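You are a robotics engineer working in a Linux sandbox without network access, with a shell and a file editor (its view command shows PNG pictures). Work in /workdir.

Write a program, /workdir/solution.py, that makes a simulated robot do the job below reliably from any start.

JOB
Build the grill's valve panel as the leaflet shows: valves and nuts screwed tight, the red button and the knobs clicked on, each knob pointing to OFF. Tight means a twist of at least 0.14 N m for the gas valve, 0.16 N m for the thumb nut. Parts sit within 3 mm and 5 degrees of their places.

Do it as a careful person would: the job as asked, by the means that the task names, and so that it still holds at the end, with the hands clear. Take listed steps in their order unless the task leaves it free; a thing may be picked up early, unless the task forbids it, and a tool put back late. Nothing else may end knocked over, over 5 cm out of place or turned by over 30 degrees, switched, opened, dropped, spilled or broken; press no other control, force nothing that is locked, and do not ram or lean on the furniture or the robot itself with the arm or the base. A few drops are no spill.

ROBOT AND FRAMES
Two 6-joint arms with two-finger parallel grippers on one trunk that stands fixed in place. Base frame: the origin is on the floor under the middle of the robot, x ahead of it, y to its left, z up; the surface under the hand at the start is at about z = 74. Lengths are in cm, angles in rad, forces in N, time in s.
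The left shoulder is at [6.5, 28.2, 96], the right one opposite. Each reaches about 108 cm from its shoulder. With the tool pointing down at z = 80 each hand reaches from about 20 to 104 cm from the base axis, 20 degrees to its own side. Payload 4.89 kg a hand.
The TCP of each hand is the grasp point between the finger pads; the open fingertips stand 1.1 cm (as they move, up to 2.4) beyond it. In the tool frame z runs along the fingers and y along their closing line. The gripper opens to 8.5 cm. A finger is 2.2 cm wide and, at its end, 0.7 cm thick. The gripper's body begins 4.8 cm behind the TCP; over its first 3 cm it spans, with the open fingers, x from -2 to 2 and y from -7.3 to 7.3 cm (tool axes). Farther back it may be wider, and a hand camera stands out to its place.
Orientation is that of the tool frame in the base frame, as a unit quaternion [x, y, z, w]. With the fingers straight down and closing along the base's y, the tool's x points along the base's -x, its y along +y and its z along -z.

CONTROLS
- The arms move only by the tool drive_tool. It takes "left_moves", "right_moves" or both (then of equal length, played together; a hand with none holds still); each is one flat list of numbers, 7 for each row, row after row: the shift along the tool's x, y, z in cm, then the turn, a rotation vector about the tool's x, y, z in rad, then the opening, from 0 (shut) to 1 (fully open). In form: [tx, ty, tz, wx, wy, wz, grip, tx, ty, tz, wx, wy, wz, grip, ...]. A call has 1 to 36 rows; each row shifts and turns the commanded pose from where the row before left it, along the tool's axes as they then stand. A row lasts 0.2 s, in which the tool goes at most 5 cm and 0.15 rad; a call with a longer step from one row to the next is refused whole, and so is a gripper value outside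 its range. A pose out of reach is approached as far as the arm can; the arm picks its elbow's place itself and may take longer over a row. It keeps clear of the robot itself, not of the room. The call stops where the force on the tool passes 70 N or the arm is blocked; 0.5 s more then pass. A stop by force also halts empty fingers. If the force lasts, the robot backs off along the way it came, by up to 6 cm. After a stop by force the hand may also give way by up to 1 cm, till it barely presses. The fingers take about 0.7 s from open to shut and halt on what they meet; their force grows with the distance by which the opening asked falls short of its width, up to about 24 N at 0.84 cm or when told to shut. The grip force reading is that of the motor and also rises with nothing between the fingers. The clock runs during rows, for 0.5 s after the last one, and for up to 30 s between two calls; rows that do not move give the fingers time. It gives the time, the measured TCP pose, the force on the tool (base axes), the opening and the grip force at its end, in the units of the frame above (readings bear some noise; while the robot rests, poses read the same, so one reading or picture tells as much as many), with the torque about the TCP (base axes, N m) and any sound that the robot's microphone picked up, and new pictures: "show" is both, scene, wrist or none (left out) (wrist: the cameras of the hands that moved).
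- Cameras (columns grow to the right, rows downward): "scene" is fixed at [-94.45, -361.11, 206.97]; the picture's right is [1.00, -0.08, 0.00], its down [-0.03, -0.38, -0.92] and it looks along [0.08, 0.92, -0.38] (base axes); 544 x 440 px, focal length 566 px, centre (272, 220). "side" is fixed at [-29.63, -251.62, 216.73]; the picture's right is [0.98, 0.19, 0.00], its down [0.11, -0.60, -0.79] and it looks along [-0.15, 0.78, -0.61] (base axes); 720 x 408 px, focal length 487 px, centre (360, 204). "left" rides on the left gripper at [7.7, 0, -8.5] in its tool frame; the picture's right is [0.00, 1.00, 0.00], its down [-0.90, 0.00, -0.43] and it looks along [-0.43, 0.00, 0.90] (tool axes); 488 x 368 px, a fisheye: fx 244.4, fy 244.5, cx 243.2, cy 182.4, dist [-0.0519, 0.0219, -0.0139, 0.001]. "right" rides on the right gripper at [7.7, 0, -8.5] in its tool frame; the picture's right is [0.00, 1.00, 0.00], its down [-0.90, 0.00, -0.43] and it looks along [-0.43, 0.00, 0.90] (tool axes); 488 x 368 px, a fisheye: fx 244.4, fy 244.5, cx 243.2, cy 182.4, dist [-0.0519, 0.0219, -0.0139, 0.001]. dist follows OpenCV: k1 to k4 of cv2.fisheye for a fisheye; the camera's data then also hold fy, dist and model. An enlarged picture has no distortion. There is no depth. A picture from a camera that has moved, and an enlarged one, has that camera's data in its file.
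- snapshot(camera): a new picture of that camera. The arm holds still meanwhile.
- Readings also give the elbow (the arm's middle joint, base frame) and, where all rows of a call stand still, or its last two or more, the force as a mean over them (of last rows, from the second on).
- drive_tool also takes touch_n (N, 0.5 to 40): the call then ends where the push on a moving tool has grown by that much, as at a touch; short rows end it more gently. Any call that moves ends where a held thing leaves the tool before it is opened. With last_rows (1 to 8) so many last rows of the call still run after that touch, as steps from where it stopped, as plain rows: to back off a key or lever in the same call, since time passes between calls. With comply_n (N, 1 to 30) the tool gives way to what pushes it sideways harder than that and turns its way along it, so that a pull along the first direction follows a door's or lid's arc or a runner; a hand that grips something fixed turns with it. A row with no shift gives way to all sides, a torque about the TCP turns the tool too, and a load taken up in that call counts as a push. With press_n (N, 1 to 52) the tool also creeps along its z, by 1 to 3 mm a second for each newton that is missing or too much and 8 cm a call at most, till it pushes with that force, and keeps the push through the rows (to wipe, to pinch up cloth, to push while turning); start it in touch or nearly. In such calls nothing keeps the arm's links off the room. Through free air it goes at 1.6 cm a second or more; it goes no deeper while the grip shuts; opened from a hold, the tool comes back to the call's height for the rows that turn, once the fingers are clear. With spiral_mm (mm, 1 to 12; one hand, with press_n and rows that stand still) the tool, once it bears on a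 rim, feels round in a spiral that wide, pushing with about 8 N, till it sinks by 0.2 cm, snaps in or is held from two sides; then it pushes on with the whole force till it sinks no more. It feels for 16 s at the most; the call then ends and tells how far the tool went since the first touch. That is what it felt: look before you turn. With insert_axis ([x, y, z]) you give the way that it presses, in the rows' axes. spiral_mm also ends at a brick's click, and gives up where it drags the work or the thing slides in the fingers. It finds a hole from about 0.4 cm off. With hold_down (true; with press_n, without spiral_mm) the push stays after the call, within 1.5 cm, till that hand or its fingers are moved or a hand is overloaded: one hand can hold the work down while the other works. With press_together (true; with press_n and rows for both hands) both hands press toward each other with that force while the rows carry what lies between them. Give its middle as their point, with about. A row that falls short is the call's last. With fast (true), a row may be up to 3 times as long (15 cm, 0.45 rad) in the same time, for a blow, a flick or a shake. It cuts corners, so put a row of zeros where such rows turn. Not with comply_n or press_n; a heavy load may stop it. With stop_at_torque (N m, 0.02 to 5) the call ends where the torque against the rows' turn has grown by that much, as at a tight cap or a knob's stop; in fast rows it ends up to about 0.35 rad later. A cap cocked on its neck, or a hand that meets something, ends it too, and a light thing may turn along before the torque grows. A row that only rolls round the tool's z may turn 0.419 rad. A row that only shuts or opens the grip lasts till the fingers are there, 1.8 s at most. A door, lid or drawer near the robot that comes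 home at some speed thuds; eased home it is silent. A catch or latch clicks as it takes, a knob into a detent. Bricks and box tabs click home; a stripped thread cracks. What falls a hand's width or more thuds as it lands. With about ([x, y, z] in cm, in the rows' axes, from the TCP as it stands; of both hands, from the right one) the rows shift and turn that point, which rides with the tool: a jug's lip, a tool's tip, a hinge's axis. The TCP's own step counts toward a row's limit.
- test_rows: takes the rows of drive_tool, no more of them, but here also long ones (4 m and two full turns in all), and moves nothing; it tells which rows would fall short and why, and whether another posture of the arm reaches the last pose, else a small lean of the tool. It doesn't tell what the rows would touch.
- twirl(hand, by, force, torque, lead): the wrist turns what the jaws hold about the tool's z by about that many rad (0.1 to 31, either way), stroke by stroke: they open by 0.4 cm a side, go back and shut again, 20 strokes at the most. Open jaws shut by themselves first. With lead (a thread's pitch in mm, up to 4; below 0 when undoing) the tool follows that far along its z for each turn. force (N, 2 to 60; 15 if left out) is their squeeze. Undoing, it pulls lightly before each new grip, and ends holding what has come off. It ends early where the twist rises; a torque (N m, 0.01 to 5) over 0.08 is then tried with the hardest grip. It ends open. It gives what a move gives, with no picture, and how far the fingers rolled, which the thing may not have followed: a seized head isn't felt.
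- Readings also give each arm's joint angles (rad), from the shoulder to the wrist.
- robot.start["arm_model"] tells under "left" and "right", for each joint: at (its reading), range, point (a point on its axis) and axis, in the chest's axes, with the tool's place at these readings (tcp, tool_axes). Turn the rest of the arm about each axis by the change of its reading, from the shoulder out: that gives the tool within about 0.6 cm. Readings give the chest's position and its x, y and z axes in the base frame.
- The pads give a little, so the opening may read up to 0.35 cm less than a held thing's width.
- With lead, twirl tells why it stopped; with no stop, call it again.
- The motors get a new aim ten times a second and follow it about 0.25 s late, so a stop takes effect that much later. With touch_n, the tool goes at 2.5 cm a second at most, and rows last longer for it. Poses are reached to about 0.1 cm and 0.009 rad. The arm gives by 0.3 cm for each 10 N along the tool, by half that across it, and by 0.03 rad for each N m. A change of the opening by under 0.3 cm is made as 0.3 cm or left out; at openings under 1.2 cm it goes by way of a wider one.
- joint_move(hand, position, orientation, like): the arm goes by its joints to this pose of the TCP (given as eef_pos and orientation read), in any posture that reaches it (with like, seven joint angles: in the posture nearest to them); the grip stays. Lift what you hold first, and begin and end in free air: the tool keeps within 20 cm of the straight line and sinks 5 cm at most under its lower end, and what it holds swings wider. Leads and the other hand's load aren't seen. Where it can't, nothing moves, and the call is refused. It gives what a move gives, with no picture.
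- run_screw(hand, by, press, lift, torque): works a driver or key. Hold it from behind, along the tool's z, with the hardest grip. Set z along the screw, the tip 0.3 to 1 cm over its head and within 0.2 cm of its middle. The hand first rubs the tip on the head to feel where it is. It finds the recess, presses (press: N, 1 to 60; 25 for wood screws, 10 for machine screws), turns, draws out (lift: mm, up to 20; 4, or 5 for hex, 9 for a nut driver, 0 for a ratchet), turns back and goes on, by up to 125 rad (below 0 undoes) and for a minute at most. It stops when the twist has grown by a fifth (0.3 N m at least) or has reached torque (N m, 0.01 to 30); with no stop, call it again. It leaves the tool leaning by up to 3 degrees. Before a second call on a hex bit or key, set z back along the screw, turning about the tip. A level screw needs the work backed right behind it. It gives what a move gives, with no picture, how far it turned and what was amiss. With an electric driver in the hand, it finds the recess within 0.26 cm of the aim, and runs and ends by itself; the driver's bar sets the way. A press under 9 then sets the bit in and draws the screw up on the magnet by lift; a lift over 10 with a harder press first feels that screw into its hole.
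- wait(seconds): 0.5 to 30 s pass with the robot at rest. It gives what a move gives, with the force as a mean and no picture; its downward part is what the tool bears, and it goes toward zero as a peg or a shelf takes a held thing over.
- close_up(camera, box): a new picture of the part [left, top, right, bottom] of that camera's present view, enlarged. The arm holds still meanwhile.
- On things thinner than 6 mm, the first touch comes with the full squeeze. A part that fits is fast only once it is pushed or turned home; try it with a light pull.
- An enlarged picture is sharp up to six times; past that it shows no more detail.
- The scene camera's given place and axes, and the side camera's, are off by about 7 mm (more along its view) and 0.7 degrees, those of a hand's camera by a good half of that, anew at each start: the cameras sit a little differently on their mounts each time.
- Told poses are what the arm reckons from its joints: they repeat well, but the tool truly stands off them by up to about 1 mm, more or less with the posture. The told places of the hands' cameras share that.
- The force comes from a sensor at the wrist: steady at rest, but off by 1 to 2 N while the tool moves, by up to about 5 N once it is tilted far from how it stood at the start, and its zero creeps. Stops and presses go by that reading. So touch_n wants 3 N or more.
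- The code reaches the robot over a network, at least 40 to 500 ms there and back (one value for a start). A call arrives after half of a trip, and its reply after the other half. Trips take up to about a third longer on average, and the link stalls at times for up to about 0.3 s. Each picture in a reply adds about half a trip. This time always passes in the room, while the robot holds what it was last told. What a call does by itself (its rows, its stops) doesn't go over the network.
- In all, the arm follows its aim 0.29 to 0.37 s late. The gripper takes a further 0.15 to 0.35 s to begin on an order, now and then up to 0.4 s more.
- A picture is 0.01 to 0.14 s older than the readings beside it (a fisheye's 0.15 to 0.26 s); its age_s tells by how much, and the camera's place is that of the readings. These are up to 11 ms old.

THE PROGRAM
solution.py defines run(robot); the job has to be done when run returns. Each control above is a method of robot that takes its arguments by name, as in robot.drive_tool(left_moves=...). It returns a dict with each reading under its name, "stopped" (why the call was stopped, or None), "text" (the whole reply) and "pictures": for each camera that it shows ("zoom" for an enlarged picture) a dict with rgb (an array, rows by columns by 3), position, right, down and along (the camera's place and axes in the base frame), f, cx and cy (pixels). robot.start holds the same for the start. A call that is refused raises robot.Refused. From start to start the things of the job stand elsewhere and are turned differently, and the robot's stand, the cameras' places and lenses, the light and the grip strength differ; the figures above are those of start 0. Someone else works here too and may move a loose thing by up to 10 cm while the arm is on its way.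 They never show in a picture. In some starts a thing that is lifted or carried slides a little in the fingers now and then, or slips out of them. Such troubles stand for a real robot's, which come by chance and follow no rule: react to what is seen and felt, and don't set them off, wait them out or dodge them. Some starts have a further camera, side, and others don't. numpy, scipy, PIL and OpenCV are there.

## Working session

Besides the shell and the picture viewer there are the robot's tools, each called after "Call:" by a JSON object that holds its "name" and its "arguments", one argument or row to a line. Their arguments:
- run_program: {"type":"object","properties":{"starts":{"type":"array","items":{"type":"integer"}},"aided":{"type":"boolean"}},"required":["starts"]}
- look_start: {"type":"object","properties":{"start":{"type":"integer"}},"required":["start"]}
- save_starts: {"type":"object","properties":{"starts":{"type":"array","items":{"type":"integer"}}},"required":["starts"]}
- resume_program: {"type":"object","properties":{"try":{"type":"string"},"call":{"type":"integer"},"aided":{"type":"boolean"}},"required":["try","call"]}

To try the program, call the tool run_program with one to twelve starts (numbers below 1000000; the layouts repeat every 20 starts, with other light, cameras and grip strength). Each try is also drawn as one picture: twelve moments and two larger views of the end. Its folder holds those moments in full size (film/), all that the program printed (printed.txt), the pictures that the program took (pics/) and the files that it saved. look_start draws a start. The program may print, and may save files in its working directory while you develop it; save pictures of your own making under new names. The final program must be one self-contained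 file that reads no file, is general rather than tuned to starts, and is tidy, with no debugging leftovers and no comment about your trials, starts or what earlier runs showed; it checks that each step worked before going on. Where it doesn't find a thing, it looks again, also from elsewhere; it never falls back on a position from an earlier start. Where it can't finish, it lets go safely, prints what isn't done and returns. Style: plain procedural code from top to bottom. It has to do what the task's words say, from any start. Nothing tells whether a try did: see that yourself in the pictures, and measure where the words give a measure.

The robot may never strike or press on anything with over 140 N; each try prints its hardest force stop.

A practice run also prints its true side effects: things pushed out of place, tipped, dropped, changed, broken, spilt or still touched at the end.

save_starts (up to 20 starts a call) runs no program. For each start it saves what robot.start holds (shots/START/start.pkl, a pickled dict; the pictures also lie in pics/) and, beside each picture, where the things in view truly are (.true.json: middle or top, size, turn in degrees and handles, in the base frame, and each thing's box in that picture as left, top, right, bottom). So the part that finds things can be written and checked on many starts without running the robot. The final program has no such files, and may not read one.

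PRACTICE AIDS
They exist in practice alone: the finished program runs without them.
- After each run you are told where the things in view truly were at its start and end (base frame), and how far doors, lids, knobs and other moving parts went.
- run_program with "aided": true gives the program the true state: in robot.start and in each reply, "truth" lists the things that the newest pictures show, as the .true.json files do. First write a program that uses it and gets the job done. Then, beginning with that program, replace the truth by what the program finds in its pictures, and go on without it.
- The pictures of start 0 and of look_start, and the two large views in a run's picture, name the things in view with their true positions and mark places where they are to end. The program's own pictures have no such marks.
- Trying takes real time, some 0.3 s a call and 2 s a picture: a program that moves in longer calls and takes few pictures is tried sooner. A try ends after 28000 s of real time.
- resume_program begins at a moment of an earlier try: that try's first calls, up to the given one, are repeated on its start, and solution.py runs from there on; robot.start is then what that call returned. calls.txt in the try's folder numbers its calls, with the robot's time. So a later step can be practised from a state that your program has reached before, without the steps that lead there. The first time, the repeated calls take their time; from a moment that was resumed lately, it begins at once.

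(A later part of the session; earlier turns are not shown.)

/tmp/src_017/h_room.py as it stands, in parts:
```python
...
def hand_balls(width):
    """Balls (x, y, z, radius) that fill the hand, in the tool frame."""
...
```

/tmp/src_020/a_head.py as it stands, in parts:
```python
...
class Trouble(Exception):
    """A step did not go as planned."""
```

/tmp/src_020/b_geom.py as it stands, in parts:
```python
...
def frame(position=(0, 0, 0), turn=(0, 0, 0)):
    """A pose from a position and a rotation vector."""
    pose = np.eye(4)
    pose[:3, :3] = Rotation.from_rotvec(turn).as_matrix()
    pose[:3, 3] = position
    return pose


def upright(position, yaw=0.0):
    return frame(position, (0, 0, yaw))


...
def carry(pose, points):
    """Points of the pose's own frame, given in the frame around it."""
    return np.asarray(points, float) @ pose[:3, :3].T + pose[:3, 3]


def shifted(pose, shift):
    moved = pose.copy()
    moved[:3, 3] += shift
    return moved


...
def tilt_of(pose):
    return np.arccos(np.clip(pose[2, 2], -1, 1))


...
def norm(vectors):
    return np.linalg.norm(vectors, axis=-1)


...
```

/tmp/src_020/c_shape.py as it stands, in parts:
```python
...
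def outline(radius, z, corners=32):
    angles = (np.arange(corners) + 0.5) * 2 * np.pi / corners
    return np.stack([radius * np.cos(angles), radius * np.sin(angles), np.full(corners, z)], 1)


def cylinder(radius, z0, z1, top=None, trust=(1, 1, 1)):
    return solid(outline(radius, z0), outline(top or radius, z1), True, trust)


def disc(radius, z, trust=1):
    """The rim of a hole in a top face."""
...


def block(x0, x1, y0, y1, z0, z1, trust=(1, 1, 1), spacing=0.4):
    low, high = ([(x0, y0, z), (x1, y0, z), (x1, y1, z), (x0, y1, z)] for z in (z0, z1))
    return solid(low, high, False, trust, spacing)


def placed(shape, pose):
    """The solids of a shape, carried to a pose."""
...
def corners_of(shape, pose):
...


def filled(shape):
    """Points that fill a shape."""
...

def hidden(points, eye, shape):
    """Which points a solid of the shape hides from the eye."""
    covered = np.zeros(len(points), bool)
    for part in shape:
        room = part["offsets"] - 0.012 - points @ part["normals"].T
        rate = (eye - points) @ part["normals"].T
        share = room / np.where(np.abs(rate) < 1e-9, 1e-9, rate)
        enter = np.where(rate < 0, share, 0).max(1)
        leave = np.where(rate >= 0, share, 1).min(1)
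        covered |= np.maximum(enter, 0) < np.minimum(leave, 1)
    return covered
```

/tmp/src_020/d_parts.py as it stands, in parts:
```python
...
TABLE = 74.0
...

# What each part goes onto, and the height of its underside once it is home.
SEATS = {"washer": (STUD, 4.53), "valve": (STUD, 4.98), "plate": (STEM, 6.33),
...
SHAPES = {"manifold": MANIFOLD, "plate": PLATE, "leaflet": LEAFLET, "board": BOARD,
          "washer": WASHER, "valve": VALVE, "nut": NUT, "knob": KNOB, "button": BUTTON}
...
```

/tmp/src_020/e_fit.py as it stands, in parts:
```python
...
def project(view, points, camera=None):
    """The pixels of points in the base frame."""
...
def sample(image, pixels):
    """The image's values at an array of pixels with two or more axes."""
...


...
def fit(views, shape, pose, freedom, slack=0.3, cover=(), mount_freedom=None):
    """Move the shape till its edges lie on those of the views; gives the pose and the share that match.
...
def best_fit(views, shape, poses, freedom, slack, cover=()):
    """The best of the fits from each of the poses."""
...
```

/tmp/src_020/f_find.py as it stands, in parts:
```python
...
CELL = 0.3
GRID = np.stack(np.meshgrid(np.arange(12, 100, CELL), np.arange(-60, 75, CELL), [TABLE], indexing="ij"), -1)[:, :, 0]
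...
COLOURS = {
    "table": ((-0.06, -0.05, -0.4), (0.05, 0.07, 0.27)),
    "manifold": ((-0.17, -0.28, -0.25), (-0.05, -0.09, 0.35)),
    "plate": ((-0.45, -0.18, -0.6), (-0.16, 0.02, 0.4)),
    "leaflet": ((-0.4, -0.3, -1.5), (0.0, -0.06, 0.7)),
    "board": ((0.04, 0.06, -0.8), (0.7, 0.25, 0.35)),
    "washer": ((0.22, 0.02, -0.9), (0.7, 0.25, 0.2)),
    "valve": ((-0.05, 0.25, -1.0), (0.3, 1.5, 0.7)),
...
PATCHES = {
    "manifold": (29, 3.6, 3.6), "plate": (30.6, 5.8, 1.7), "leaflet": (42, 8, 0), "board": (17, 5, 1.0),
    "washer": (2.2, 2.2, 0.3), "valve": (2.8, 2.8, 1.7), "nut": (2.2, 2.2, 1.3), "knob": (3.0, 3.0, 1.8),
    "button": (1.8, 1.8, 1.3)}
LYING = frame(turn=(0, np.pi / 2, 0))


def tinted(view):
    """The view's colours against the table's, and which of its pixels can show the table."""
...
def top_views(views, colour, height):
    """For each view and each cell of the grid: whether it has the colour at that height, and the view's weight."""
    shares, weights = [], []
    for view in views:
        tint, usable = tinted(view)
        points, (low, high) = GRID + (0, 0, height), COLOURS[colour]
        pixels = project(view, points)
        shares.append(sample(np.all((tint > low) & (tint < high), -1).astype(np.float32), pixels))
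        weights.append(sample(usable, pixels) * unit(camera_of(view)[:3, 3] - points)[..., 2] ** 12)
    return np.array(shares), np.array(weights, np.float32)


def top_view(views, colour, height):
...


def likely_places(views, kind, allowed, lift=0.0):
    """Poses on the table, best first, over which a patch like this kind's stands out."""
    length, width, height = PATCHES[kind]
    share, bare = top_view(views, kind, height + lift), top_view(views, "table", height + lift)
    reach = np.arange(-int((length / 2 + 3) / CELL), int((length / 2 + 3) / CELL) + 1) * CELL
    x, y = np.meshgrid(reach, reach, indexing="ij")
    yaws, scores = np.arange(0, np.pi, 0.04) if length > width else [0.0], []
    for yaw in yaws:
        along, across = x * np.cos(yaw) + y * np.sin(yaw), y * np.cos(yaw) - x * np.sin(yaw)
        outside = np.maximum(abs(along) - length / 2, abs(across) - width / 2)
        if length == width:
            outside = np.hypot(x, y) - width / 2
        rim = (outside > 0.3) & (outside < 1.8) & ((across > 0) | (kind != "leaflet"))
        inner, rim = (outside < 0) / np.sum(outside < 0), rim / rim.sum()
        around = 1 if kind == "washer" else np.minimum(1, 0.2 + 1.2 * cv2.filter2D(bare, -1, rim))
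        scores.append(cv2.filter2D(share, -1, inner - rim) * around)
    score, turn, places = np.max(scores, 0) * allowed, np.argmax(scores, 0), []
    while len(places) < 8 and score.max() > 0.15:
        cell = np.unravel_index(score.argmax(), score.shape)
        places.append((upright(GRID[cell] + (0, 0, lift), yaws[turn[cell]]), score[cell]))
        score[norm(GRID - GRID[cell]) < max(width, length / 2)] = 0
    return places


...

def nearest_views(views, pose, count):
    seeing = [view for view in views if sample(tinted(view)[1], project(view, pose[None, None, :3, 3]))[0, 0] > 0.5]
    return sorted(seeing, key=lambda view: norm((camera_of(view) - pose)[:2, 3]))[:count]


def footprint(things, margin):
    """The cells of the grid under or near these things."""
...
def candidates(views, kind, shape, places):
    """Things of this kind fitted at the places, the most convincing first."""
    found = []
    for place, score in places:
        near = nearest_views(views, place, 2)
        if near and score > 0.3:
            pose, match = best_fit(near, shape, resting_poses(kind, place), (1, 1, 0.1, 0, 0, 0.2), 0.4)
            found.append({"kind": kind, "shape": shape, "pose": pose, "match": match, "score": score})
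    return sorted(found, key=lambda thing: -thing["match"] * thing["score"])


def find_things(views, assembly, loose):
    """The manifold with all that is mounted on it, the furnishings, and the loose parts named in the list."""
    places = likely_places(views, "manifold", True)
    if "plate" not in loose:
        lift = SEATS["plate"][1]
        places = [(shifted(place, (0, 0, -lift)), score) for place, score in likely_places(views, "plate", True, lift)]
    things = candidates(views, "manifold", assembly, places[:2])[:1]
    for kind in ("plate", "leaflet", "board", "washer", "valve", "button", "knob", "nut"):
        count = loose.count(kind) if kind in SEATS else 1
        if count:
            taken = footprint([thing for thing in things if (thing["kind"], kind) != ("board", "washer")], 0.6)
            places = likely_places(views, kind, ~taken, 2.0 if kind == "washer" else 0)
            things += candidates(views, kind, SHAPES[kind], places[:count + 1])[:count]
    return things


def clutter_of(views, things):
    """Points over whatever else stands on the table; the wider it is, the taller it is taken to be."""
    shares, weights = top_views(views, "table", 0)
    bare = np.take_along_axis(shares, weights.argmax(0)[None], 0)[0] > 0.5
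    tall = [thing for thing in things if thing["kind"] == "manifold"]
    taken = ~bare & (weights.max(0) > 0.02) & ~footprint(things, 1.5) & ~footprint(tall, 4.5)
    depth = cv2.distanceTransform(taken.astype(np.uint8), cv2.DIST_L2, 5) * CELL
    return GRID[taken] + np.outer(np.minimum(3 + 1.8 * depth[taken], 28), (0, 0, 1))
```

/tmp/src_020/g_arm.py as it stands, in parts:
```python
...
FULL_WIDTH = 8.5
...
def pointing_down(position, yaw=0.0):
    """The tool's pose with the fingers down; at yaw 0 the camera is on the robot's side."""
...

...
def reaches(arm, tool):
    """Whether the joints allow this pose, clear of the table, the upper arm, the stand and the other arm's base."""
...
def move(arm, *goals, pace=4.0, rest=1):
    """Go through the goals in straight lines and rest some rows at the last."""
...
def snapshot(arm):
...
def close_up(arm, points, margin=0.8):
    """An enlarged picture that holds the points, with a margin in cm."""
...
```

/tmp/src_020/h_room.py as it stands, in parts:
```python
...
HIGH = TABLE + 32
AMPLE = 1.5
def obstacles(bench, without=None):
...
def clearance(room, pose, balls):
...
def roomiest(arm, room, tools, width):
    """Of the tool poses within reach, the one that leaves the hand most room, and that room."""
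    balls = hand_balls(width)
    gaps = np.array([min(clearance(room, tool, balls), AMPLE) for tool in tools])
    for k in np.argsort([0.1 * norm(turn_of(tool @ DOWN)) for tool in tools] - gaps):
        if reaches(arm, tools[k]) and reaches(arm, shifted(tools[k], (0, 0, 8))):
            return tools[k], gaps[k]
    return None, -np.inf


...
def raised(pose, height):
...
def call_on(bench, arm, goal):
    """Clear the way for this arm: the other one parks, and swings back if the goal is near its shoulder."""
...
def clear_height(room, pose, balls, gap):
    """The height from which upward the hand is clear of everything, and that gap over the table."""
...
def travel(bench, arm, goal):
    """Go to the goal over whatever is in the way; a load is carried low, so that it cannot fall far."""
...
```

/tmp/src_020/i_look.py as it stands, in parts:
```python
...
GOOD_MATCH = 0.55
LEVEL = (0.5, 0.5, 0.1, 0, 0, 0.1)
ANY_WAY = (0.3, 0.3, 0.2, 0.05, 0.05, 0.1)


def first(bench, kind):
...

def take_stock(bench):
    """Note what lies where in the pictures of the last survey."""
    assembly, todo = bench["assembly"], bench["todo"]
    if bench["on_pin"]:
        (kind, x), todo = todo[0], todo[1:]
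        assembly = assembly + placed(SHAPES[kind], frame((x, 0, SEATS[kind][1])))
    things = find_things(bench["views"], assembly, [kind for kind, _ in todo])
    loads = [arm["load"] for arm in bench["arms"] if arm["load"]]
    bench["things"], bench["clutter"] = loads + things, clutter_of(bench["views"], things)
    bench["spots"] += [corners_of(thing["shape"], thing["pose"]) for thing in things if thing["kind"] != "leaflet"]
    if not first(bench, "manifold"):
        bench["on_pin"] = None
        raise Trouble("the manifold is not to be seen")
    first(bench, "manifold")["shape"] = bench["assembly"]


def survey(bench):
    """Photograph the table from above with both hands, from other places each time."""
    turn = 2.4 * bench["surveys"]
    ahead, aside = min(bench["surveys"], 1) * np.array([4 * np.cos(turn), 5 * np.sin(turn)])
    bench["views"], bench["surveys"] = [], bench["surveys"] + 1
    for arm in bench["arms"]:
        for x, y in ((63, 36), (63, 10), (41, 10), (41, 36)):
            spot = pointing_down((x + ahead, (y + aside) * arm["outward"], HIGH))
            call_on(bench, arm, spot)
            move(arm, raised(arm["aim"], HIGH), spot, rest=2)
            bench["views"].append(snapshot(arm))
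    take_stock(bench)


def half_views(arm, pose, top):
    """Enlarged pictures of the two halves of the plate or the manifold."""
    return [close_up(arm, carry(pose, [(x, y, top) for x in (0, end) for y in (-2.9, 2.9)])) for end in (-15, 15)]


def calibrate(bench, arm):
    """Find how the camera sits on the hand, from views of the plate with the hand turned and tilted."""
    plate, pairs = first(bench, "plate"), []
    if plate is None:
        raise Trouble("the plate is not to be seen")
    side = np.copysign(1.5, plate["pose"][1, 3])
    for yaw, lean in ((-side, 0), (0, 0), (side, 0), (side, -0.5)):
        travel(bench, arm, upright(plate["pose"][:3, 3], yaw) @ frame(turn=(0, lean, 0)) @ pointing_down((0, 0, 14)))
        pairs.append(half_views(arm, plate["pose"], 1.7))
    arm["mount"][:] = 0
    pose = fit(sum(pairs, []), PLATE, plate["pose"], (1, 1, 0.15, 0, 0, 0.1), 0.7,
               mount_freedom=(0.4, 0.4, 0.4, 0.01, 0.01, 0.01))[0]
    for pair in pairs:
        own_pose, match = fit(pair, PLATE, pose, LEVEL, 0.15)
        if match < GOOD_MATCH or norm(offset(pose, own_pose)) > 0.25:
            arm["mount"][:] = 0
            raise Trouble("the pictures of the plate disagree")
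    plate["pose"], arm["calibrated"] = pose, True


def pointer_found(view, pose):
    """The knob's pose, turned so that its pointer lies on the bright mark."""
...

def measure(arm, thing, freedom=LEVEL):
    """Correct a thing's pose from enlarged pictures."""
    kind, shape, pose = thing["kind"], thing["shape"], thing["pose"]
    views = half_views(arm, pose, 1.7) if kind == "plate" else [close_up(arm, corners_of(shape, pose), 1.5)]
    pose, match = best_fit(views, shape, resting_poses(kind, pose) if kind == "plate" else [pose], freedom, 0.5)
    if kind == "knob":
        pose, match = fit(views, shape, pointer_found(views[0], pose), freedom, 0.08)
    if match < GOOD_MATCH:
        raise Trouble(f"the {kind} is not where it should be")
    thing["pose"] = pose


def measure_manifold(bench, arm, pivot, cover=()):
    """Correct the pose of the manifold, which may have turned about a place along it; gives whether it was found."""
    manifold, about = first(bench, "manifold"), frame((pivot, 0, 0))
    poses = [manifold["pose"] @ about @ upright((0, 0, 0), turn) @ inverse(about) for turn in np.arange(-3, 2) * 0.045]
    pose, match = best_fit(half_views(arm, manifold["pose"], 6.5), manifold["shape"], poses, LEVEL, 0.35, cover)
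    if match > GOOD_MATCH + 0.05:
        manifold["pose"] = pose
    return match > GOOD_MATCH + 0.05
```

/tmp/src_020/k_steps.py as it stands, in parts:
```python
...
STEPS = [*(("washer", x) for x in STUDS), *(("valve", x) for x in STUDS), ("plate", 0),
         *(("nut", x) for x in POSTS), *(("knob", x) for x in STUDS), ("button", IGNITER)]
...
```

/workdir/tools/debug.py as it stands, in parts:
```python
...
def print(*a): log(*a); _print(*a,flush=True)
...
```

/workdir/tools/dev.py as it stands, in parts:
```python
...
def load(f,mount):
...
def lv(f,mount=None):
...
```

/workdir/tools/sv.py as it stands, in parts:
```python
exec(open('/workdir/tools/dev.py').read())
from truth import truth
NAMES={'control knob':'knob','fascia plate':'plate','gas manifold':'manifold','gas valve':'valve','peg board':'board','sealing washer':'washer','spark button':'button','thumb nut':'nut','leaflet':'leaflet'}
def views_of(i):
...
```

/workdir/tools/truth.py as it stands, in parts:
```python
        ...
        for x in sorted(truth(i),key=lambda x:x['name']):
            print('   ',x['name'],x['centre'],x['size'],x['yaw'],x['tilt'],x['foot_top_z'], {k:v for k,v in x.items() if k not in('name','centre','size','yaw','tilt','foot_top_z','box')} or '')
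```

View /workdir/view/a.png

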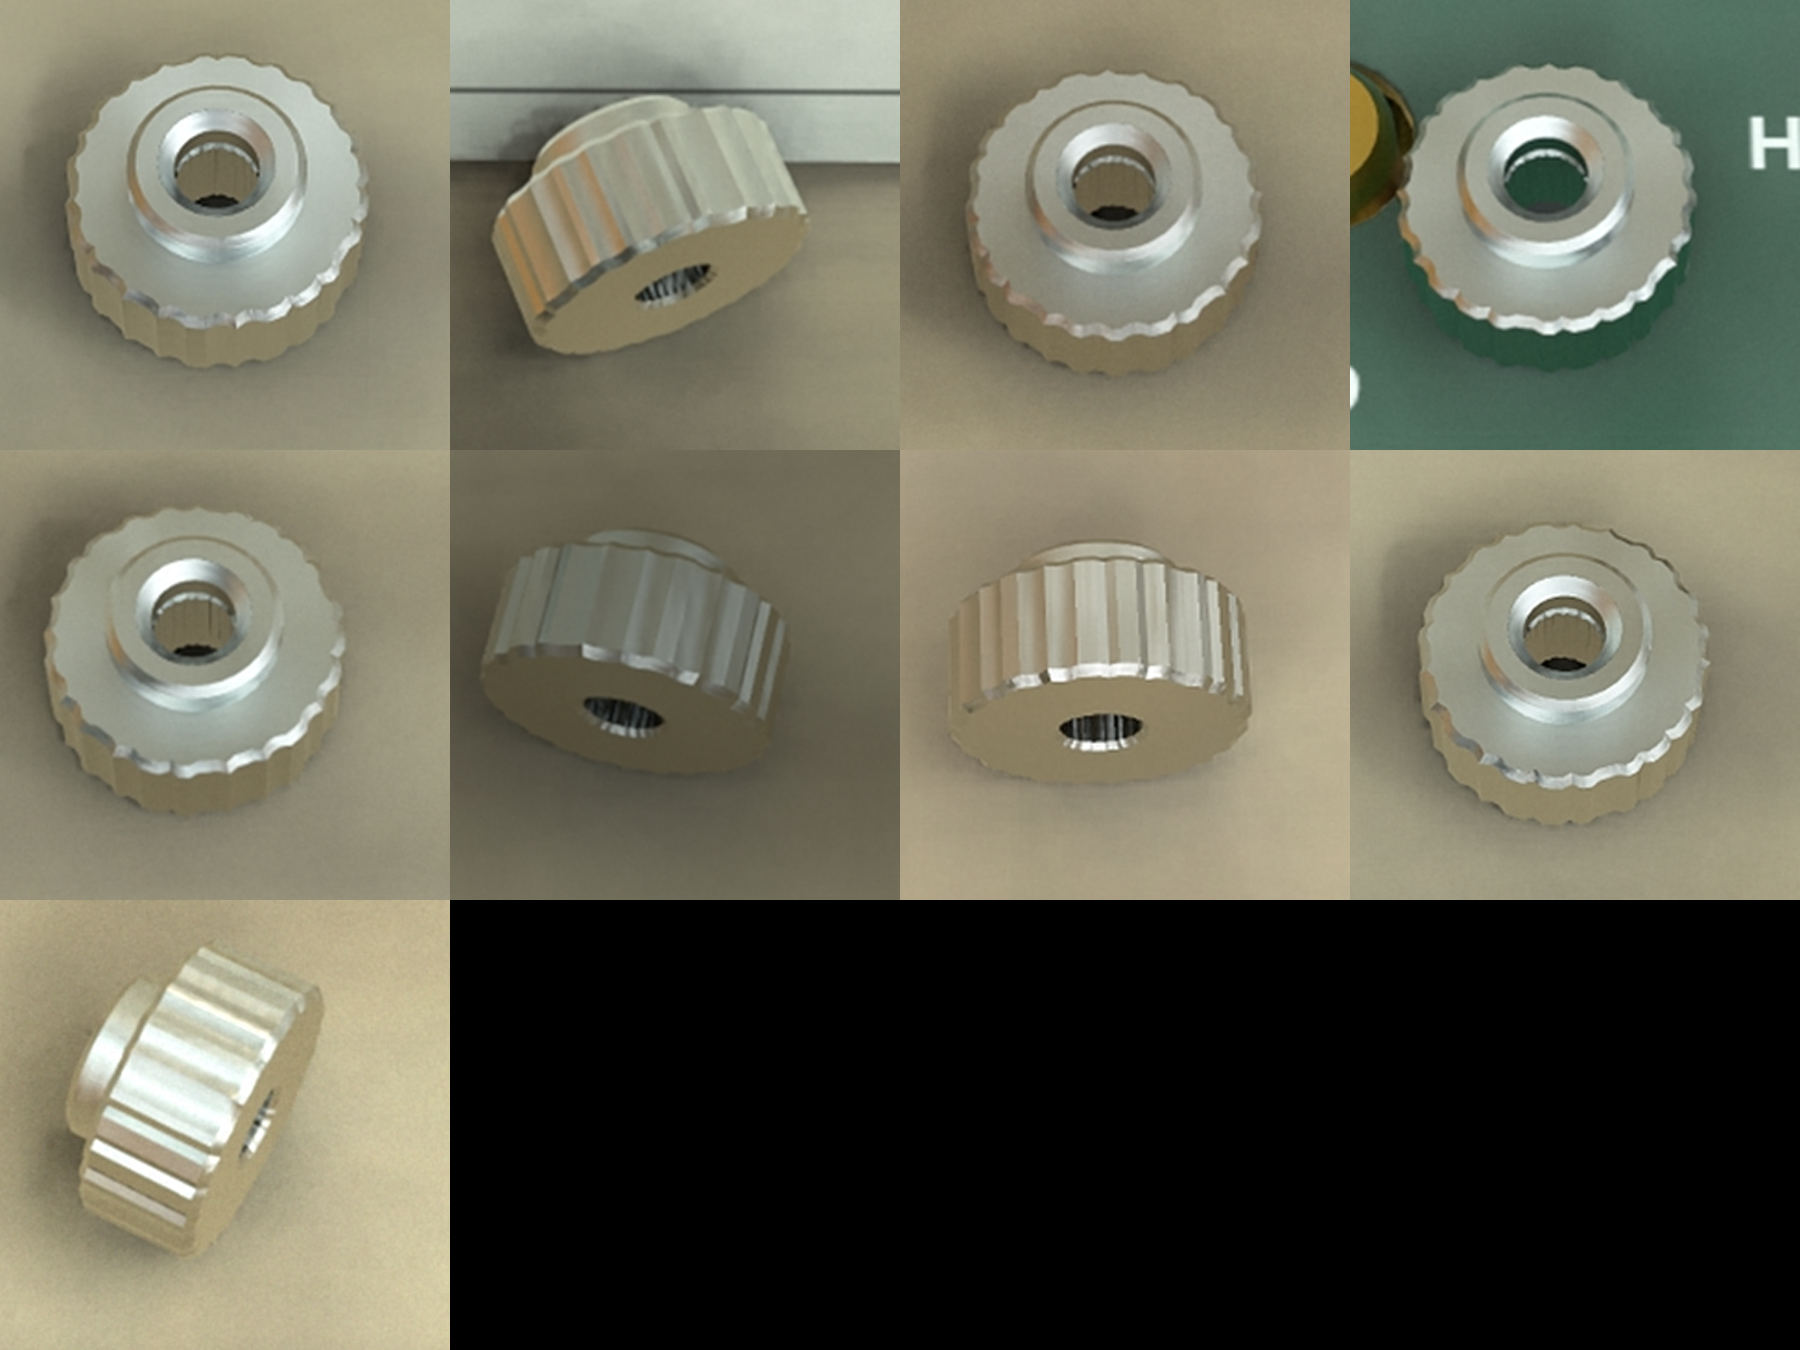

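```bash
cd /workdir; python3 - <<'E'
import re
def sub(f,a,b):
    s=open(f).read(); assert s.count(a)==1,(f,a,s.count(a)); open(f,'w').write(s.replace(a,b))
sub('src/c_shape.py','''def block(x0''','''def hole(radius, trust=1):
    """The rim of a hole in the underside."""
    return cylinder(radius, -0.001, 0, trust=(trust, 0, 0))


def block(x0''')
sub('src/c_shape.py','''def hidden(points''','''def grounded(shape, pose):
    """The pose, shifted so that the shape rests on the level z = 0 with its middle over the origin."""
    points = carry(pose, filled(shape))
    return shifted(pose, (*-points.mean(0)[:2], -points[:, 2].min()))


def hidden(points''')
s=open('src/d_parts.py').read()
a=s.index('NUT = ['); b=s.index('# What each part goes onto')
s=s[:a]+'''NUT = [cylinder(0.68, 0, 0.53, trust=(1, 0.5, 0)), cylinder(1.178, 0.53, 1.4), disc(0.342, 1.41), hole(0.43)]
KNOB = [cylinder(1.8, 0, 0.46), cylinder(1.46, 0.46, 2.2, top=1.51, trust=(0.3, 0.5, 1)),
        cylinder(1.51, 2.2, 2.37, top=1.3, trust=(0, 1, 0)), hole(0.46, trust=2)]
POINTER = [block(-0.173, 0.173, 0.1, 1.31, 2.37, 2.38, trust=(0, 0, 1), spacing=0.08)]
BUTTON = [cylinder(0.956, 0, 1.54), cylinder(0.956, 1.54, 1.8, top=0.7, trust=(0, 1, 0.3)),
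          disc(0.96, 1.05, trust=0.7), hole(0.47, trust=2)]

'''+s[b:]
open('src/d_parts.py','w').write(s)
f='src/f_find.py'
sub(f,'''LYING = frame(turn=(0, np.pi / 2, 0))
''','''# The tilts at which a part may rest: upright, leaning on something, on its side, overturned.
TILTS = {"washer": (0, 0.5, 1.0), "valve": (0, np.pi / 2), "nut": (0, 0.35, np.pi / 2, np.pi),
         "knob": (0, 0.35, 1.7, np.pi), "button": (0, 0.35, np.pi / 2, np.pi)}
PEG_HEIGHT = 2.0
''')
sub(f,'points, (low, high) = GRID + (0, 0, height), COLOURS[colour]','points, (low, high) = GRID + np.multiply.outer(height, (0, 0, 1)), COLOURS[colour]')
s=open(f).read()
a=s.index('def likely_places'); b=s.index('def nearest_views')
s=s[:a]+'''def likely_places(views, kind, allowed, lift=0.0, alone=True):
    """Poses that high over the table, best first, where a patch like this kind's stands out; alone: from bare table."""
    length, width, height = PATCHES[kind]
    share, bare = top_view(views, kind, height + lift), top_view(views, "table", height + lift)
    reach = np.arange(-int((length / 2 + 3) / CELL), int((length / 2 + 3) / CELL) + 1) * CELL
    x, y = np.meshgrid(reach, reach, indexing="ij")
    yaws, scores = np.arange(0, np.pi, 0.04) if length > width else [0.0], []
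    for yaw in yaws:
        along, across = x * np.cos(yaw) + y * np.sin(yaw), y * np.cos(yaw) - x * np.sin(yaw)
        outside = np.maximum(abs(along) - length / 2, abs(across) - width / 2)
        if length == width:
            outside = np.hypot(x, y) - width / 2
        rim = (outside > 0.3) & (outside < 1.8) & ((across > 0) | (kind != "leaflet"))
        inner, rim = (outside < 0) / np.sum(outside < 0), rim / rim.sum()
        around = np.minimum(1, 0.2 + 1.2 * cv2.filter2D(bare, -1, rim)) if alone else 1
        scores.append(cv2.filter2D(share, -1, inner - rim) * around)
    score, turn, places = np.max(scores, 0) * allowed, np.argmax(scores, 0), []
    spots = GRID + np.multiply.outer(lift, (0, 0, 1))
    while len(places) < 8 and score.max() > 0.15:
        cell = np.unravel_index(score.argmax(), score.shape)
        places.append((upright(spots[cell], yaws[turn[cell]]), score[cell]))
        score[norm(GRID - GRID[cell]) < max(width, length / 2)] = 0
    return places


def resting_poses(kind, place, tilt=0):
    """The poses that a thing may have at that tilt where its patch was seen."""
    yaws = {"manifold": (0, np.pi), "plate": (0, np.pi), "valve": np.arange(3) * np.pi / 9}.get(kind, [0])
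    if 0 < tilt < np.pi:
        yaws = np.arange(0, 2 * np.pi, np.pi / 8 if tilt > 1 else np.pi / 3)
    rest = grounded(SHAPES[kind], frame(turn=(0, tilt, 0))) if tilt else np.eye(4)
    return [place @ upright((0, 0, 0), yaw) @ rest for yaw in yaws]


'''+s[b:]
open(f,'w').write(s)
sub(f,'''            pose, match = best_fit(near, shape, resting_poses(kind, place), (1, 1, 0.1, 0, 0, 0.2), 0.4)
''','''            poses = resting_poses(kind, place) + (resting_poses(kind, place, np.pi / 2) if kind == "valve" else [])
            pose, match = best_fit(near, shape, poses, (1, 1, 0.1, 0, 0, 0.2), 0.4)
''')
sub(f,'''likely_places(views, kind, ~taken, 2.0 if kind == "washer" else 0)''','''likely_places(views, kind, ~taken, PEG_HEIGHT if kind == "washer" else 0, kind != "washer")''')
sub(f,'''def clutter_of''','''def stray_places(views, things, kind):
    """Places on the table and on broad tops where a part of this kind may have come to rest, the higher first."""
    lift, free = np.zeros(GRID.shape[:2]), np.ones(GRID.shape[:2], bool)
    for thing in things:
        for part in thing["shape"] if thing["kind"] in ("manifold", "board", "plate") else []:
            if np.ptp(part["corners"], axis=0)[:2].min() > 1.7:
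                cells = footprint([{"shape": [part], "pose": thing["pose"]}], 0.35)
                lift[cells] = np.maximum(lift[cells], corners_of([part], thing["pose"])[:, 2].max() - TABLE)
                free &= ~cells | (part.get("kind") != kind)
    places = likely_places(views, kind, free & ~footprint([t for t in things if t["kind"] == "leaflet"], 0), lift, False)
    return sorted(places, key=lambda place: -place[1] - 0.04 * place[0][2, 3])


def clutter_of''')
E
cat > /tmp/stray.py <<'E'
exec(open('/workdir/tools/dev.py').read())
NAMES={'control knob':'knob','gas valve':'valve','sealing washer':'washer','spark button':'button','thumb nut':'nut','fascia plate':'plate'}
def one(f):
    s=pickle.load(open(f,'rb')); d=f[:f.rindex('/')+1]
    views=[lv(d+n+'.pkl') for n in s['views']]
    todo=[k for k,_ in s['todo']]; out=[f]
    things=find_things(views,s['assembly'],todo)
    for kind in ('washer','valve','nut','knob','button'):
        if kind not in todo or (kind in('nut','knob','button') and 'plate' in todo and 0): continue
        tr=[t for t in s['truth'] if NAMES.get(t['name'])==kind]
        P=stray_places(views,things,kind); got=set(); txt=''
        for p,sc in P:
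            ds=[norm(np.subtract(t['centre'],p[:3,3])[:2]) for t in tr]; i=int(np.argmin(ds))
            if ds[i]<(2 if kind=='valve' else 1.6) and i not in got: got.add(i); txt+=' [%.2f d%.1f z%.1f/%.1f]'%(sc,ds[i],p[2,3]-74,tr[i]['foot_top_z'][0]-74)
            else: txt+=' x%.2f@%.0f'%(sc,p[2,3]-74)
        miss=[(np.round(t['centre']).tolist(),t['tilt']) for i,t in enumerate(tr) if i not in got]
        out.append('   %-6s%s %s'%(kind,txt,'MISS %s'%miss if miss else ''))
    return '\n'.join(out)
from multiprocessing import Pool
for r in Pool(2).imap(one,sorted(glob.glob('runs/020_*/s?.survey'))): print(r)
E
time OMP_NUM_THREADS=1 python3 /tmp/stray.py
```

```text
runs/020_start0/s0.survey
   washer [0.75 d0.2 z1.8/0.7] [0.66 d0.2 z0.0/0.0] [0.40 d0.1 z0.0/0.0] 
   valve  [0.91 d1.1 z0.0/0.0] [0.90 d1.0 z0.0/-0.6] [0.74 d0.1 z3.5/3.8] x0.42@0 
   nut    [0.90 d0.0 z0.0/0.0] [0.74 d0.2 z0.0/0.0] x0.50@3 x0.63@0 x0.48@3 x0.58@0 x0.52@0 x0.52@0 
   knob   [0.93 d0.1 z0.0/-0.8] [0.83 d0.5 z0.0/0.0] x0.78@1 [0.79 d0.1 z0.0/0.0] x0.76@1 x0.76@1 x0.74@1 x0.50@0 
   button [0.91 d0.2 z0.0/0.0] x0.18@0 
runs/020_start0/s1.survey
   washer [0.76 d0.2 z1.8/0.7] [0.63 d0.2 z0.0/0.0] [0.31 d0.1 z0.0/0.0] 
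   valve  [0.88 d1.0 z0.0/-0.6] [0.72 d0.1 z3.4/3.8] [0.78 d0.2 z0.0/0.0] x0.41@0 
   nut    [0.72 d0.2 z0.0/0.0] x0.64@0 x0.49@3 x0.48@3 x0.48@3 x0.44@3 x0.52@0 x0.48@0 MISS [([70.0, -20.0, 75.0], 180)]
   knob   [0.94 d0.1 z0.0/-0.8] [0.83 d0.2 z0.0/-0.8] [0.81 d0.1 z0.0/0.0] x0.78@1 x0.76@1 x0.75@1 x0.75@1 x0.53@0 
   button [0.89 d0.2 z0.0/-0.4] x0.30@0 
runs/020_start1/s0.survey
   nut    [0.95 d0.2 z0.0/0.0] x0.66@0 x0.61@0 [0.56 d0.5 z0.6/1.0] x0.53@0 x0.43@0 x0.39@0 x0.39@0 
   knob   [0.88 d0.1 z0.0/-1.0] x0.65@1 [0.66 d0.4 z0.0/-1.0] [0.65 d0.1 z0.0/-0.2] x0.51@1 x0.44@1 x0.46@0 x0.45@0 
   button [0.89 d0.1 z0.0/0.0] 
runs/020_start1/s1.survey
   nut    [0.88 d0.4 z0.0/0.0] x0.63@0 [0.56 d0.5 z0.6/1.0] x0.55@0 x0.50@0 x0.48@0 x0.40@0 x0.40@0 
   knob   [0.96 d0.3 z0.0/-0.8] x0.65@1 [0.66 d0.4 z0.0/-1.0] [0.66 d0.1 z0.0/-0.2] x0.57@1 x0.46@0 x0.45@0 x0.44@0 
   button [0.82 d0.1 z0.0/0.0] 
runs/020_start1/s2.survey
   nut    [0.70 d0.2 z0.0/0.0] [0.62 d0.5 z0.6/1.0] x0.53@0 x0.51@0 x0.46@0 x0.41@0 x0.41@0 x0.39@0 
   knob   [0.96 d0.3 z0.0/-0.8] [0.67 d0.1 z0.0/-0.2] x0.63@1 [0.65 d0.4 z0.0/-1.0] x0.54@1 x0.47@0 x0.45@0 x0.43@0 
   button [0.86 d0.2 z0.0/0.0] 
runs/020_start12/s0.survey
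   nut    [0.90 d0.2 z0.0/0.0] [0.80 d0.2 z0.0/0.0] x0.68@0 x0.67@0 x0.53@0 x0.38@0 x0.36@0 x0.34@0 
   knob   [0.84 d0.4 z0.0/0.0] [0.80 d0.4 z0.0/0.0] x0.67@1 x0.63@1 x0.52@0 x0.45@0 x0.40@0 x0.36@0 MISS [([68.0, 13.0, 75.0], 0)]
   button [0.87 d0.0 z0.0/0.0] 
runs/020_start12/s1.survey
   nut    [0.89 d0.3 z0.0/0.0] [0.80 d0.2 z0.0/0.0] x0.65@0 x0.65@0 x0.53@0 x0.38@0 x0.37@0 x0.33@0 
   knob   [0.84 d0.4 z8.0/8.1] [0.90 d0.0 z0.0/-0.8] x0.66@1 x0.58@1 x0.48@0 x0.44@0 x0.39@0 x0.33@0 MISS [([68.0, 13.0, 75.0], 0)]
   button [0.91 d0.3 z0.0/0.0] 
runs/020_start12/s2.survey
   nut    [0.81 d0.2 z0.0/0.0] x0.64@0 x0.63@0 x0.51@0 x0.37@0 x0.36@0 x0.35@0 x0.34@0 MISS [([76.0, 15.0, 75.0], 92)]
   knob   [0.84 d0.4 z8.0/8.1] [0.91 d0.0 z0.0/-0.8] x0.64@1 x0.58@1 x0.49@0 x0.44@0 x0.38@0 x0.37@0 MISS [([68.0, 13.0, 75.0], 0)]
   button [0.92 d0.3 z0.0/-0.2] 
runs/020_start13/s0.survey
   washer [0.67 d0.2 z0.0/0.0] [0.65 d0.1 z0.0/0.0] MISS [([61.0, 5.0, 74.0], 180)]
   valve  [0.87 d0.9 z0.0/0.0] [0.73 d0.9 z0.0/0.0] [0.65 d1.0 z0.0/0.0] x0.44@0 
   nut    [0.86 d0.1 z0.0/0.0] [0.70 d0.1 z0.0/0.0] x0.63@0 x0.49@3 x0.62@0 x0.48@3 x0.46@3 x0.54@0 
   knob   x0.83@0 x0.82@0 [0.80 d0.4 z0.0/0.0] x0.76@0 x0.76@0 [0.75 d0.4 z0.0/0.0] [0.70 d0.1 z0.0/0.0] x0.55@0 
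   button [0.91 d0.2 z0.0/0.0] 
runs/020_start13/s1.survey
   washer [0.66 d0.2 z0.0/0.0] [0.65 d0.1 z0.0/0.0] MISS [([61.0, 5.0, 74.0], 180)]
   valve  [0.87 d1.0 z0.0/0.0] [0.79 d0.2 z0.0/0.0] [0.60 d0.2 z3.5/3.8] x0.27@0 
   nut    [0.73 d0.4 z0.0/0.0] [0.57 d0.1 z3.5/3.8] x0.65@0 x0.65@0 x0.50@3 x0.49@3 x0.47@3 x0.56@0 
   knob   x0.81@1 x0.81@1 [0.80 d0.1 z0.0/0.0] x0.76@1 x0.75@1 [0.75 d0.3 z0.0/0.0] [0.70 d0.2 z0.0/0.0] x0.54@0 
   button [0.87 d0.1 z0.0/0.0] 
runs/020_start14/s0.survey
   nut    [0.86 d0.2 z0.0/0.0] [0.86 d0.2 z0.0/0.0] x0.57@0 x0.55@0 x0.53@0 x0.49@0 x0.46@0 x0.44@0 
   knob   [0.83 d0.4 z0.0/0.0] [0.81 d0.1 z0.0/0.0] [0.80 d0.3 z0.0/0.0] x0.60@1 x0.54@0 x0.54@0 x0.54@0 x0.53@0 
   button [0.95 d0.1 z0.0/-0.2] 
runs/020_start14/s1.survey
   nut    [0.84 d0.1 z8.1/8.1] [0.89 d0.1 z0.0/0.0] x0.64@0 x0.55@0 x0.53@0 x0.47@0 x0.45@0 x0.43@0 
   knob   [0.91 d0.2 z8.1/7.3] [0.84 d0.3 z0.0/0.0] [0.83 d0.3 z0.0/0.0] x0.61@1 x0.53@0 x0.52@0 x0.52@0 x0.51@0 
   button [0.95 d0.1 z0.0/-0.2] 
runs/020_start14/s2.survey
   nut    [0.83 d0.1 z8.0/8.1] [0.78 d0.0 z8.0/8.1] x0.60@0 x0.56@0 x0.51@0 x0.44@0 x0.43@0 x0.42@0 
   knob   [0.91 d0.1 z8.0/7.3] [0.80 d0.3 z0.0/0.0] x0.62@1 [0.60 d0.3 z0.0/0.0] x0.52@1 x0.54@0 x0.53@0 x0.51@0 
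   button [0.94 d0.1 z0.0/-0.2] 
runs/020_start4/s0.survey
   washer [0.41 d0.4 z0.0/0.0] [0.36 d0.5 z0.0/2.8] [0.26 d0.2 z0.0/0.0] 
   valve  [0.91 d0.9 z0.0/0.0] [0.86 d0.2 z0.0/0.0] [0.71 d0.9 z0.0/0.0] 
   nut    [0.88 d0.1 z0.0/0.0] x0.64@0 x0.62@0 x0.47@4 x0.60@0 [0.57 d0.3 z0.0/-0.1] x0.56@0 x0.48@0 
   knob   [0.94 d0.0 z0.0/0.0] [0.87 d0.5 z0.0/0.0] x0.79@1 x0.77@1 x0.76@1 [0.79 d0.1 z0.0/0.0] x0.76@1 x0.60@0 
   button [0.94 d0.1 z0.0/-0.4] x0.30@0 x0.24@0 
runs/020_start4/s1.survey
   washer [0.49 d0.2 z0.0/0.0] [0.40 d0.2 z0.0/2.8] [0.25 d0.2 z0.0/0.0] 
   valve  [0.94 d1.1 z0.0/-0.6] [0.81 d0.1 z0.0/0.0] [0.71 d0.9 z0.0/0.0] 
   nut    [0.92 d0.1 z0.0/0.0] x0.64@0 x0.62@0 x0.60@0 [0.58 d0.1 z0.0/-0.1] x0.57@0 x0.50@0 x0.48@0 
   knob   [0.94 d0.0 z0.0/0.0] [0.85 d0.3 z0.0/0.0] x0.79@1 x0.77@1 x0.76@1 [0.79 d0.1 z0.0/0.0] x0.75@1 x0.59@0 
   button [0.94 d0.1 z0.0/-0.4] x0.31@0 x0.27@0 
runs/020_start7/s0.survey
   washer [0.62 d0.1 z0.0/0.0] [0.21 d0.4 z0.0/0.0] MISS [([48.0, -1.0, 78.0], 25)]
   valve  [0.93 d1.1 z0.0/0.0] [0.72 d0.7 z0.0/0.0] [0.62 d1.3 z0.0/0.0] x0.36@0 
   nut    [0.83 d0.2 z0.0/0.0] x0.51@4 x0.49@4 x0.45@4 x0.56@0 [0.55 d0.4 z0.0/-0.5] x0.50@0 x0.46@0 
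   knob   [0.85 d0.3 z0.0/0.0] [0.84 d0.2 z0.0/0.0] x0.77@1 [0.79 d0.3 z0.0/0.0] x0.74@1 x0.73@1 x0.69@1 x0.37@0 
   button [0.87 d0.3 z0.0/-0.1] x0.41@4 x0.34@0 
runs/020_start7/s1.survey
   washer [0.59 d0.1 z0.0/0.0] [0.17 d0.4 z0.0/0.0] MISS [([48.0, -1.0, 78.0], 25)]
   valve  [0.83 d0.0 z0.9/1.0] [0.74 d0.1 z0.0/0.0] [0.59 d0.9 z0.0/0.0] 
   nut    [0.81 d0.2 z0.0/0.0] x0.51@4 x0.49@4 x0.56@0 [0.53 d0.2 z0.0/-0.5] x0.51@0 x0.47@0 x0.45@0 
   knob   [0.86 d0.3 z0.0/0.0] [0.84 d0.1 z0.0/0.0] x0.75@1 x0.75@1 [0.78 d0.3 z0.0/0.0] x0.73@1 x0.69@1 x0.40@0 
   button [0.87 d0.3 z0.0/-0.1] x0.41@4 x0.30@0 
runs/020_start9/s0.survey
   nut    [0.65 d0.3 z8.0/7.8] [0.96 d0.1 z0.0/0.0] x0.74@0 x0.64@0 x0.63@0 x0.63@0 x0.63@0 x0.57@0 
   knob   [0.81 d0.4 z0.0/-1.0] x0.68@0 [0.66 d0.1 z0.0/0.0] x0.61@1 x0.61@0 x0.53@0 x0.51@0 x0.48@0 MISS [([-41.0, -74.0, 1.0], 0)]
   button [0.91 d0.2 z0.0/0.0] 
runs/020_start9/s1.survey
   nut    [0.66 d0.4 z8.0/7.8] [0.74 d0.2 z0.0/-0.1] x0.65@0 x0.58@0 x0.58@0 x0.57@0 x0.53@0 x0.53@0 
   knob   [0.58 d0.2 z8.0/8.1] [0.85 d0.3 z0.0/-1.0] x0.67@0 x0.62@1 x0.60@0 x0.53@0 x0.51@0 x0.50@0 MISS [([-41.0, -74.0, 1.0], 0)]
   button [0.87 d0.1 z8.0/8.1] 
runs/020_start9/s2.survey
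   nut    [0.66 d0.4 z8.0/7.8] [0.77 d0.2 z0.0/-0.1] x0.64@0 x0.60@0 x0.60@0 x0.57@0 x0.56@0 x0.56@0 
   knob   [0.62 d0.2 z8.0/8.1] [0.83 d0.3 z0.0/-1.0] x0.67@0 x0.63@1 x0.62@0 x0.55@0 x0.49@1 x0.50@0 MISS [([-41.0, -74.0, 1.0], 0)]
   button [0.89 d0.1 z8.0/8.1] 
real	2m6.135s
user	4m0.560s
sys	0m5.543s
```

```bash
cd /workdir; cat > /tmp/tint.py <<'E'
exec(open('/workdir/tools/dev.py').read())
for f in sorted(glob.glob('runs/020_*/s0.survey')):
    s=pickle.load(open(f,'rb')); d=f[:f.rindex('/')+1]
    if len(s['todo'])<13: continue
    views=[lv(d+n+'.pkl') for n in s['views']]
    for t in s['truth']:
        if t['name'] in('sealing washer','spark button'):
            c=np.array(t['centre']); v=nearest_views(views,upright(c),1)[0]
            pts=c+(outline(0.88,0.2,12) if 'wash' in t['name'] else outline(0.4,0.8,12))
            T=sample(tinted(v)[0],project(v,pts[None]))[0]
            print(f[9:-10],t['name'][-6:],c.round(0),t['tilt'],np.percentile(T,25,0).round(2),np.percentile(T,75,0).round(2))
print(COLOURS['washer'],COLOURS['button'],COLOURS['board'])
E
python3 /tmp/tint.py
```

```text
start0 washer [49. 14. 76.] 57 [ 0.34  0.09 -0.45] [ 0.45  0.11 -0.36]
start0 washer [ 63. -17.  74.] 0 [ 0.42  0.03 -0.46] [ 0.49  0.04 -0.43]
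start0 washer [53. 11. 74.] 180 [ 0.44  0.02 -0.44] [ 0.47  0.03 -0.41]
start0 button [ 70. -37.  75.] 0 [ 0.72 -0.12 -0.48] [ 0.74 -0.1  -0.42]
start13 washer [56. 15. 74.] 180 [ 0.43  0.03 -0.42] [ 0.45  0.03 -0.4 ]
start13 washer [59. 18. 74.] 0 [ 0.45  0.03 -0.53] [ 0.48  0.04 -0.43]
start13 washer [61.  5. 74.] 180 [ 0.1   0.01 -1.01] [ 0.3   0.41 -0.16]
start13 button [ 56. -18.  75.] 0 [ 0.63 -0.13 -0.56] [ 0.67 -0.12 -0.46]
start4 washer [45. 10. 74.] 0 [ 0.41  0.01 -0.41] [ 0.44  0.03 -0.37]
start4 washer [55. -2. 74.] 0 [ 0.44  0.02 -0.95] [ 0.46  0.03 -0.52]
start4 washer [54.  3. 78.] 154 [ 0.48  0.03 -0.56] [ 0.53  0.06 -0.5 ]
start4 button [62. -3. 75.] 89 [ 0.71 -0.12 -0.59] [ 0.73 -0.11 -0.53]
start7 washer [48. -1. 78.] 25 [ 0.26 -0.08 -0.34] [ 0.45 -0.01 -0.18]
start7 washer [51.  1. 74.] 180 [ 0.41  0.   -0.84] [ 0.44  0.02 -0.67]
start7 washer [51. 16. 74.] 0 [ 0.44  0.03 -0.58] [ 0.49  0.04 -0.49]
start7 button [ 58. -15.  75.] 90 [ 0.67 -0.12 -0.63] [ 0.7  -0.09 -0.51]
((0.22, 0.02, -0.9), (0.7, 0.25, 0.2)) ((0.35, -0.28, -1.0), (1.1, 0.02, 0.2)) ((0.04, 0.06, -0.8), (0.7, 0.25, 0.35))
```

```bash
cd /workdir; python3 - <<'E'
def sub(f,a,b):
    s=open(f).read(); assert s.count(a)==1,(f,a,s.count(a)); open(f,'w').write(s.replace(a,b))
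def between(f,a,b,new):
    s=open(f).read(); i=s.index(a); j=s.index(b,i) if b else len(s); open(f,'w').write(s[:i]+new+s[j:])
f='src/f_find.py'
sub(f,'"washer": ((0.22, 0.02, -0.9), (0.7, 0.25, 0.2))','"washer": ((0.22, -0.06, -0.9), (0.6, 0.25, 0.2))')
between(f,'def stray_places','def clutter_of','''def stray_places(views, things, kind, taken):
    """Places on the table and on broad tops where a part of this kind may have come to rest, the higher first."""
    lift = np.zeros(GRID.shape[:2])
    for thing in things:
        for part in thing["shape"] if thing["kind"] in ("manifold", "board", "plate") else []:
            if np.ptp(part["corners"], axis=0)[:2].min() > 1.7:
                cells = footprint([{"shape": [part], "pose": thing["pose"]}], 0.35)
                lift[cells] = np.maximum(lift[cells], corners_of([part], thing["pose"])[:, 2].max() - TABLE)
    places = likely_places(views, kind, ~footprint(taken, 0.6), lift, False)
    return [place for place, score in sorted(places, key=lambda found: -found[1] - 0.04 * found[0][2, 3])]


''')

f='src/h_room.py'
sub(f,'''    gaps = np.array([min(clearance(room, tool, balls), AMPLE) for tool in tools])
''','''    gaps = np.array([min(AMPLE, *(clearance(room, shifted(tool, (0, 0, rise)), balls) for rise in (0, 2, 4, 6)))
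                     for tool in tools])
''')

f='src/i_look.py'
between(f,'def survey','def half_views','''def survey(bench):
    """Photograph the table from above with both hands, from other places each time."""
    count = bench["surveys"]
    ahead, aside = min(count, 1) * np.array([4 * np.cos(2.4 * count), 5 * np.sin(2.4 * count)])
    bench["views"], bench["surveys"] = [], count + 1
    for arm in bench["arms"]:
        for x, y, yaw in ((63, 36, 1.3), (63, 10, 1.3), (41, 10, 0), (41, 36, 0)):
            spot = pointing_down((x + ahead, (y + aside) * arm["outward"], HIGH), -count % 2 * -yaw * arm["outward"])
            call_on(bench, arm, spot)
            move(arm, raised(arm["aim"], HIGH), spot, rest=2)
            bench["views"].append(snapshot(arm))
    take_stock(bench)


def examine(bench, kind, place):
    """The part at this place, however it rests, from pictures of three sides; None if it is not there."""
    room, balls, manifold = obstacles(bench), hand_balls(FULL_WIDTH), first(bench, "manifold")
    tools = [pointing_down(place[:3, 3] + (0, 0, 9), yaw) for yaw in (-1.3, 0, 1.3)]
    tools, views = [raised(tool, clear_height(room, tool, balls, 6.5)) for tool in tools], []
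    arm = max(bench["arms"], key=lambda arm: (sum(reaches(arm, tool) for tool in tools), arm["outward"] * place[1, 3]))
    for tool in tools:
        if reaches(arm, tool):
            travel(bench, arm, tool)
            views.append(close_up(arm, corners_of(SHAPES[kind], place), 2.5))
    if not views:
        return None
    shape, cover, found = SHAPES[kind], placed(manifold["shape"], manifold["pose"]), []
    for slack in (0.7, 0.25):
        for tilt in TILTS[kind]:
            freedom = LOOSELY if 0 < tilt < 1.2 else (0.5, 0.5, 0.2, 0, 0, 0.25)
            pose, match = best_fit(views, shape, resting_poses(kind, place, tilt), freedom, slack, cover)
            afloat = abs(corners_of(shape, pose)[:, 2].min() - place[2, 3])
            found.append((match - 0.2 * min(afloat, 0.6) - (0.08 if 0 < tilt < 1.2 else 0), match, pose))
        _, match, pose = max(found, key=lambda entry: entry[0])
        place = upright((*carry(pose, filled(shape)).mean(0)[:2], place[2, 3]))
    return {"kind": kind, "shape": shape, "pose": pose} if match > GOOD_MATCH - 0.1 else None


def find_strays(bench, kind):
    """After a mishap, look closely for the loose parts of this kind, wherever and however they have come to rest."""
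    manifold, steps = first(bench, "manifold"), [step for step in STEPS if step[0] == kind]
    seats = [manifold["pose"] @ frame((x, 0, 0)) for step, x in steps if (step, x) not in bench["todo"]]
    known = [{"shape": SHAPES[kind], "pose": seat} for seat in seats]
    for place in stray_places(bench["views"], bench["things"], kind, known):
        if len(known) < len(steps) and all(norm((place - thing["pose"])[:2, 3]) > 1.5 for thing in known):
            thing = examine(bench, kind, place)
            known += [thing] if thing and all(norm((thing["pose"] - other["pose"])[:2, 3]) > 1 for other in known) else []
    bench["things"] = [thing for thing in bench["things"] if thing["kind"] != kind] + known[len(seats):]
    bench["clutter"] = clutter_of(bench["views"], bench["things"])


''')
sub(f,'''ANY_WAY = (0.3, 0.3, 0.2, 0.05, 0.05, 0.1)
''','''ANY_WAY = (0.3, 0.3, 0.2, 0.05, 0.05, 0.1)
LOOSELY = (0.5, 0.5, 0.2, 0.2, 0.2, 0.2)
''')
between(f,'def measure(arm','def measure_manifold','''def measure(arm, thing, freedom=LEVEL, cover=()):
    """Correct a thing's pose from enlarged pictures."""
    kind, shape, pose = thing["kind"], thing["shape"], thing["pose"]
    views = half_views(arm, pose, 1.7) if kind == "plate" else [close_up(arm, corners_of(shape, pose), 1.5)]
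    poses = resting_poses(kind, pose) if kind == "plate" else [pose]
    pose, match = best_fit(views, shape, poses, freedom, 0.5, cover)
    if kind == "knob" and not is_tipped(thing):
        thing["shape"] = KNOB + POINTER
        pose, match = fit(views, thing["shape"], pointer_found(views[0], pose), freedom, 0.08, cover)
    if match < GOOD_MATCH:
        raise Trouble(f"the {kind} is not where it should be")
    thing["pose"] = pose


''')
sub(f,'''def take_stock''','''def is_tipped(thing):
    return tilt_of(thing["pose"]) > 0.2


def take_stock''')
E
grep -n "spots" src/*.py
```

```text
src/f_find.py:86:    spots = GRID + np.multiply.outer(lift, (0, 0, 1))
src/f_find.py:89:        places.append((upright(spots[cell], yaws[turn[cell]]), score[cell]))
src/h_room.py:39:    spots = [upright(arm["base"], turn * arm["outward"]) @ pointing_down((47, 17 * arm["outward"], HIGH - arm["base"][2]))
src/h_room.py:41:    if norm(offset(arm["tool"], spots[-1])) > 1:
src/h_room.py:42:        move(arm, raised(arm["aim"], HIGH), *spots)
src/i_look.py:28:    bench["spots"] += [corners_of(thing["shape"], thing["pose"]) for thing in things if thing["kind"] != "leaflet"]
src/j_hand.py:51:    spots = [thing["pose"], *(places or [])[:1]]
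src/j_hand.py:55:        stretch = max(norm(spot[:2, 3] - arm["base"][:2]) for spot in spots)
src/j_hand.py:128:    room, area = obstacles(bench, thing), cv2.convexHull(np.vstack(bench["spots"])[:, :2].astype(np.float32))
src/j_hand.py:130:    spots = [spot for spot in GRID[::8, ::8].reshape(-1, 3) if cv2.pointPolygonTest(area, tuple(spot[:2]), True) > 0]
src/j_hand.py:131:    for spot in sorted(spots, key=lambda spot: norm(spot - arm["tool"][:3, 3])):
src/k_steps.py:182:    work({"arms": arms, "todo": list(STEPS), "assembly": MANIFOLD, "things": [], "spots": [], "surveys": 0,
```

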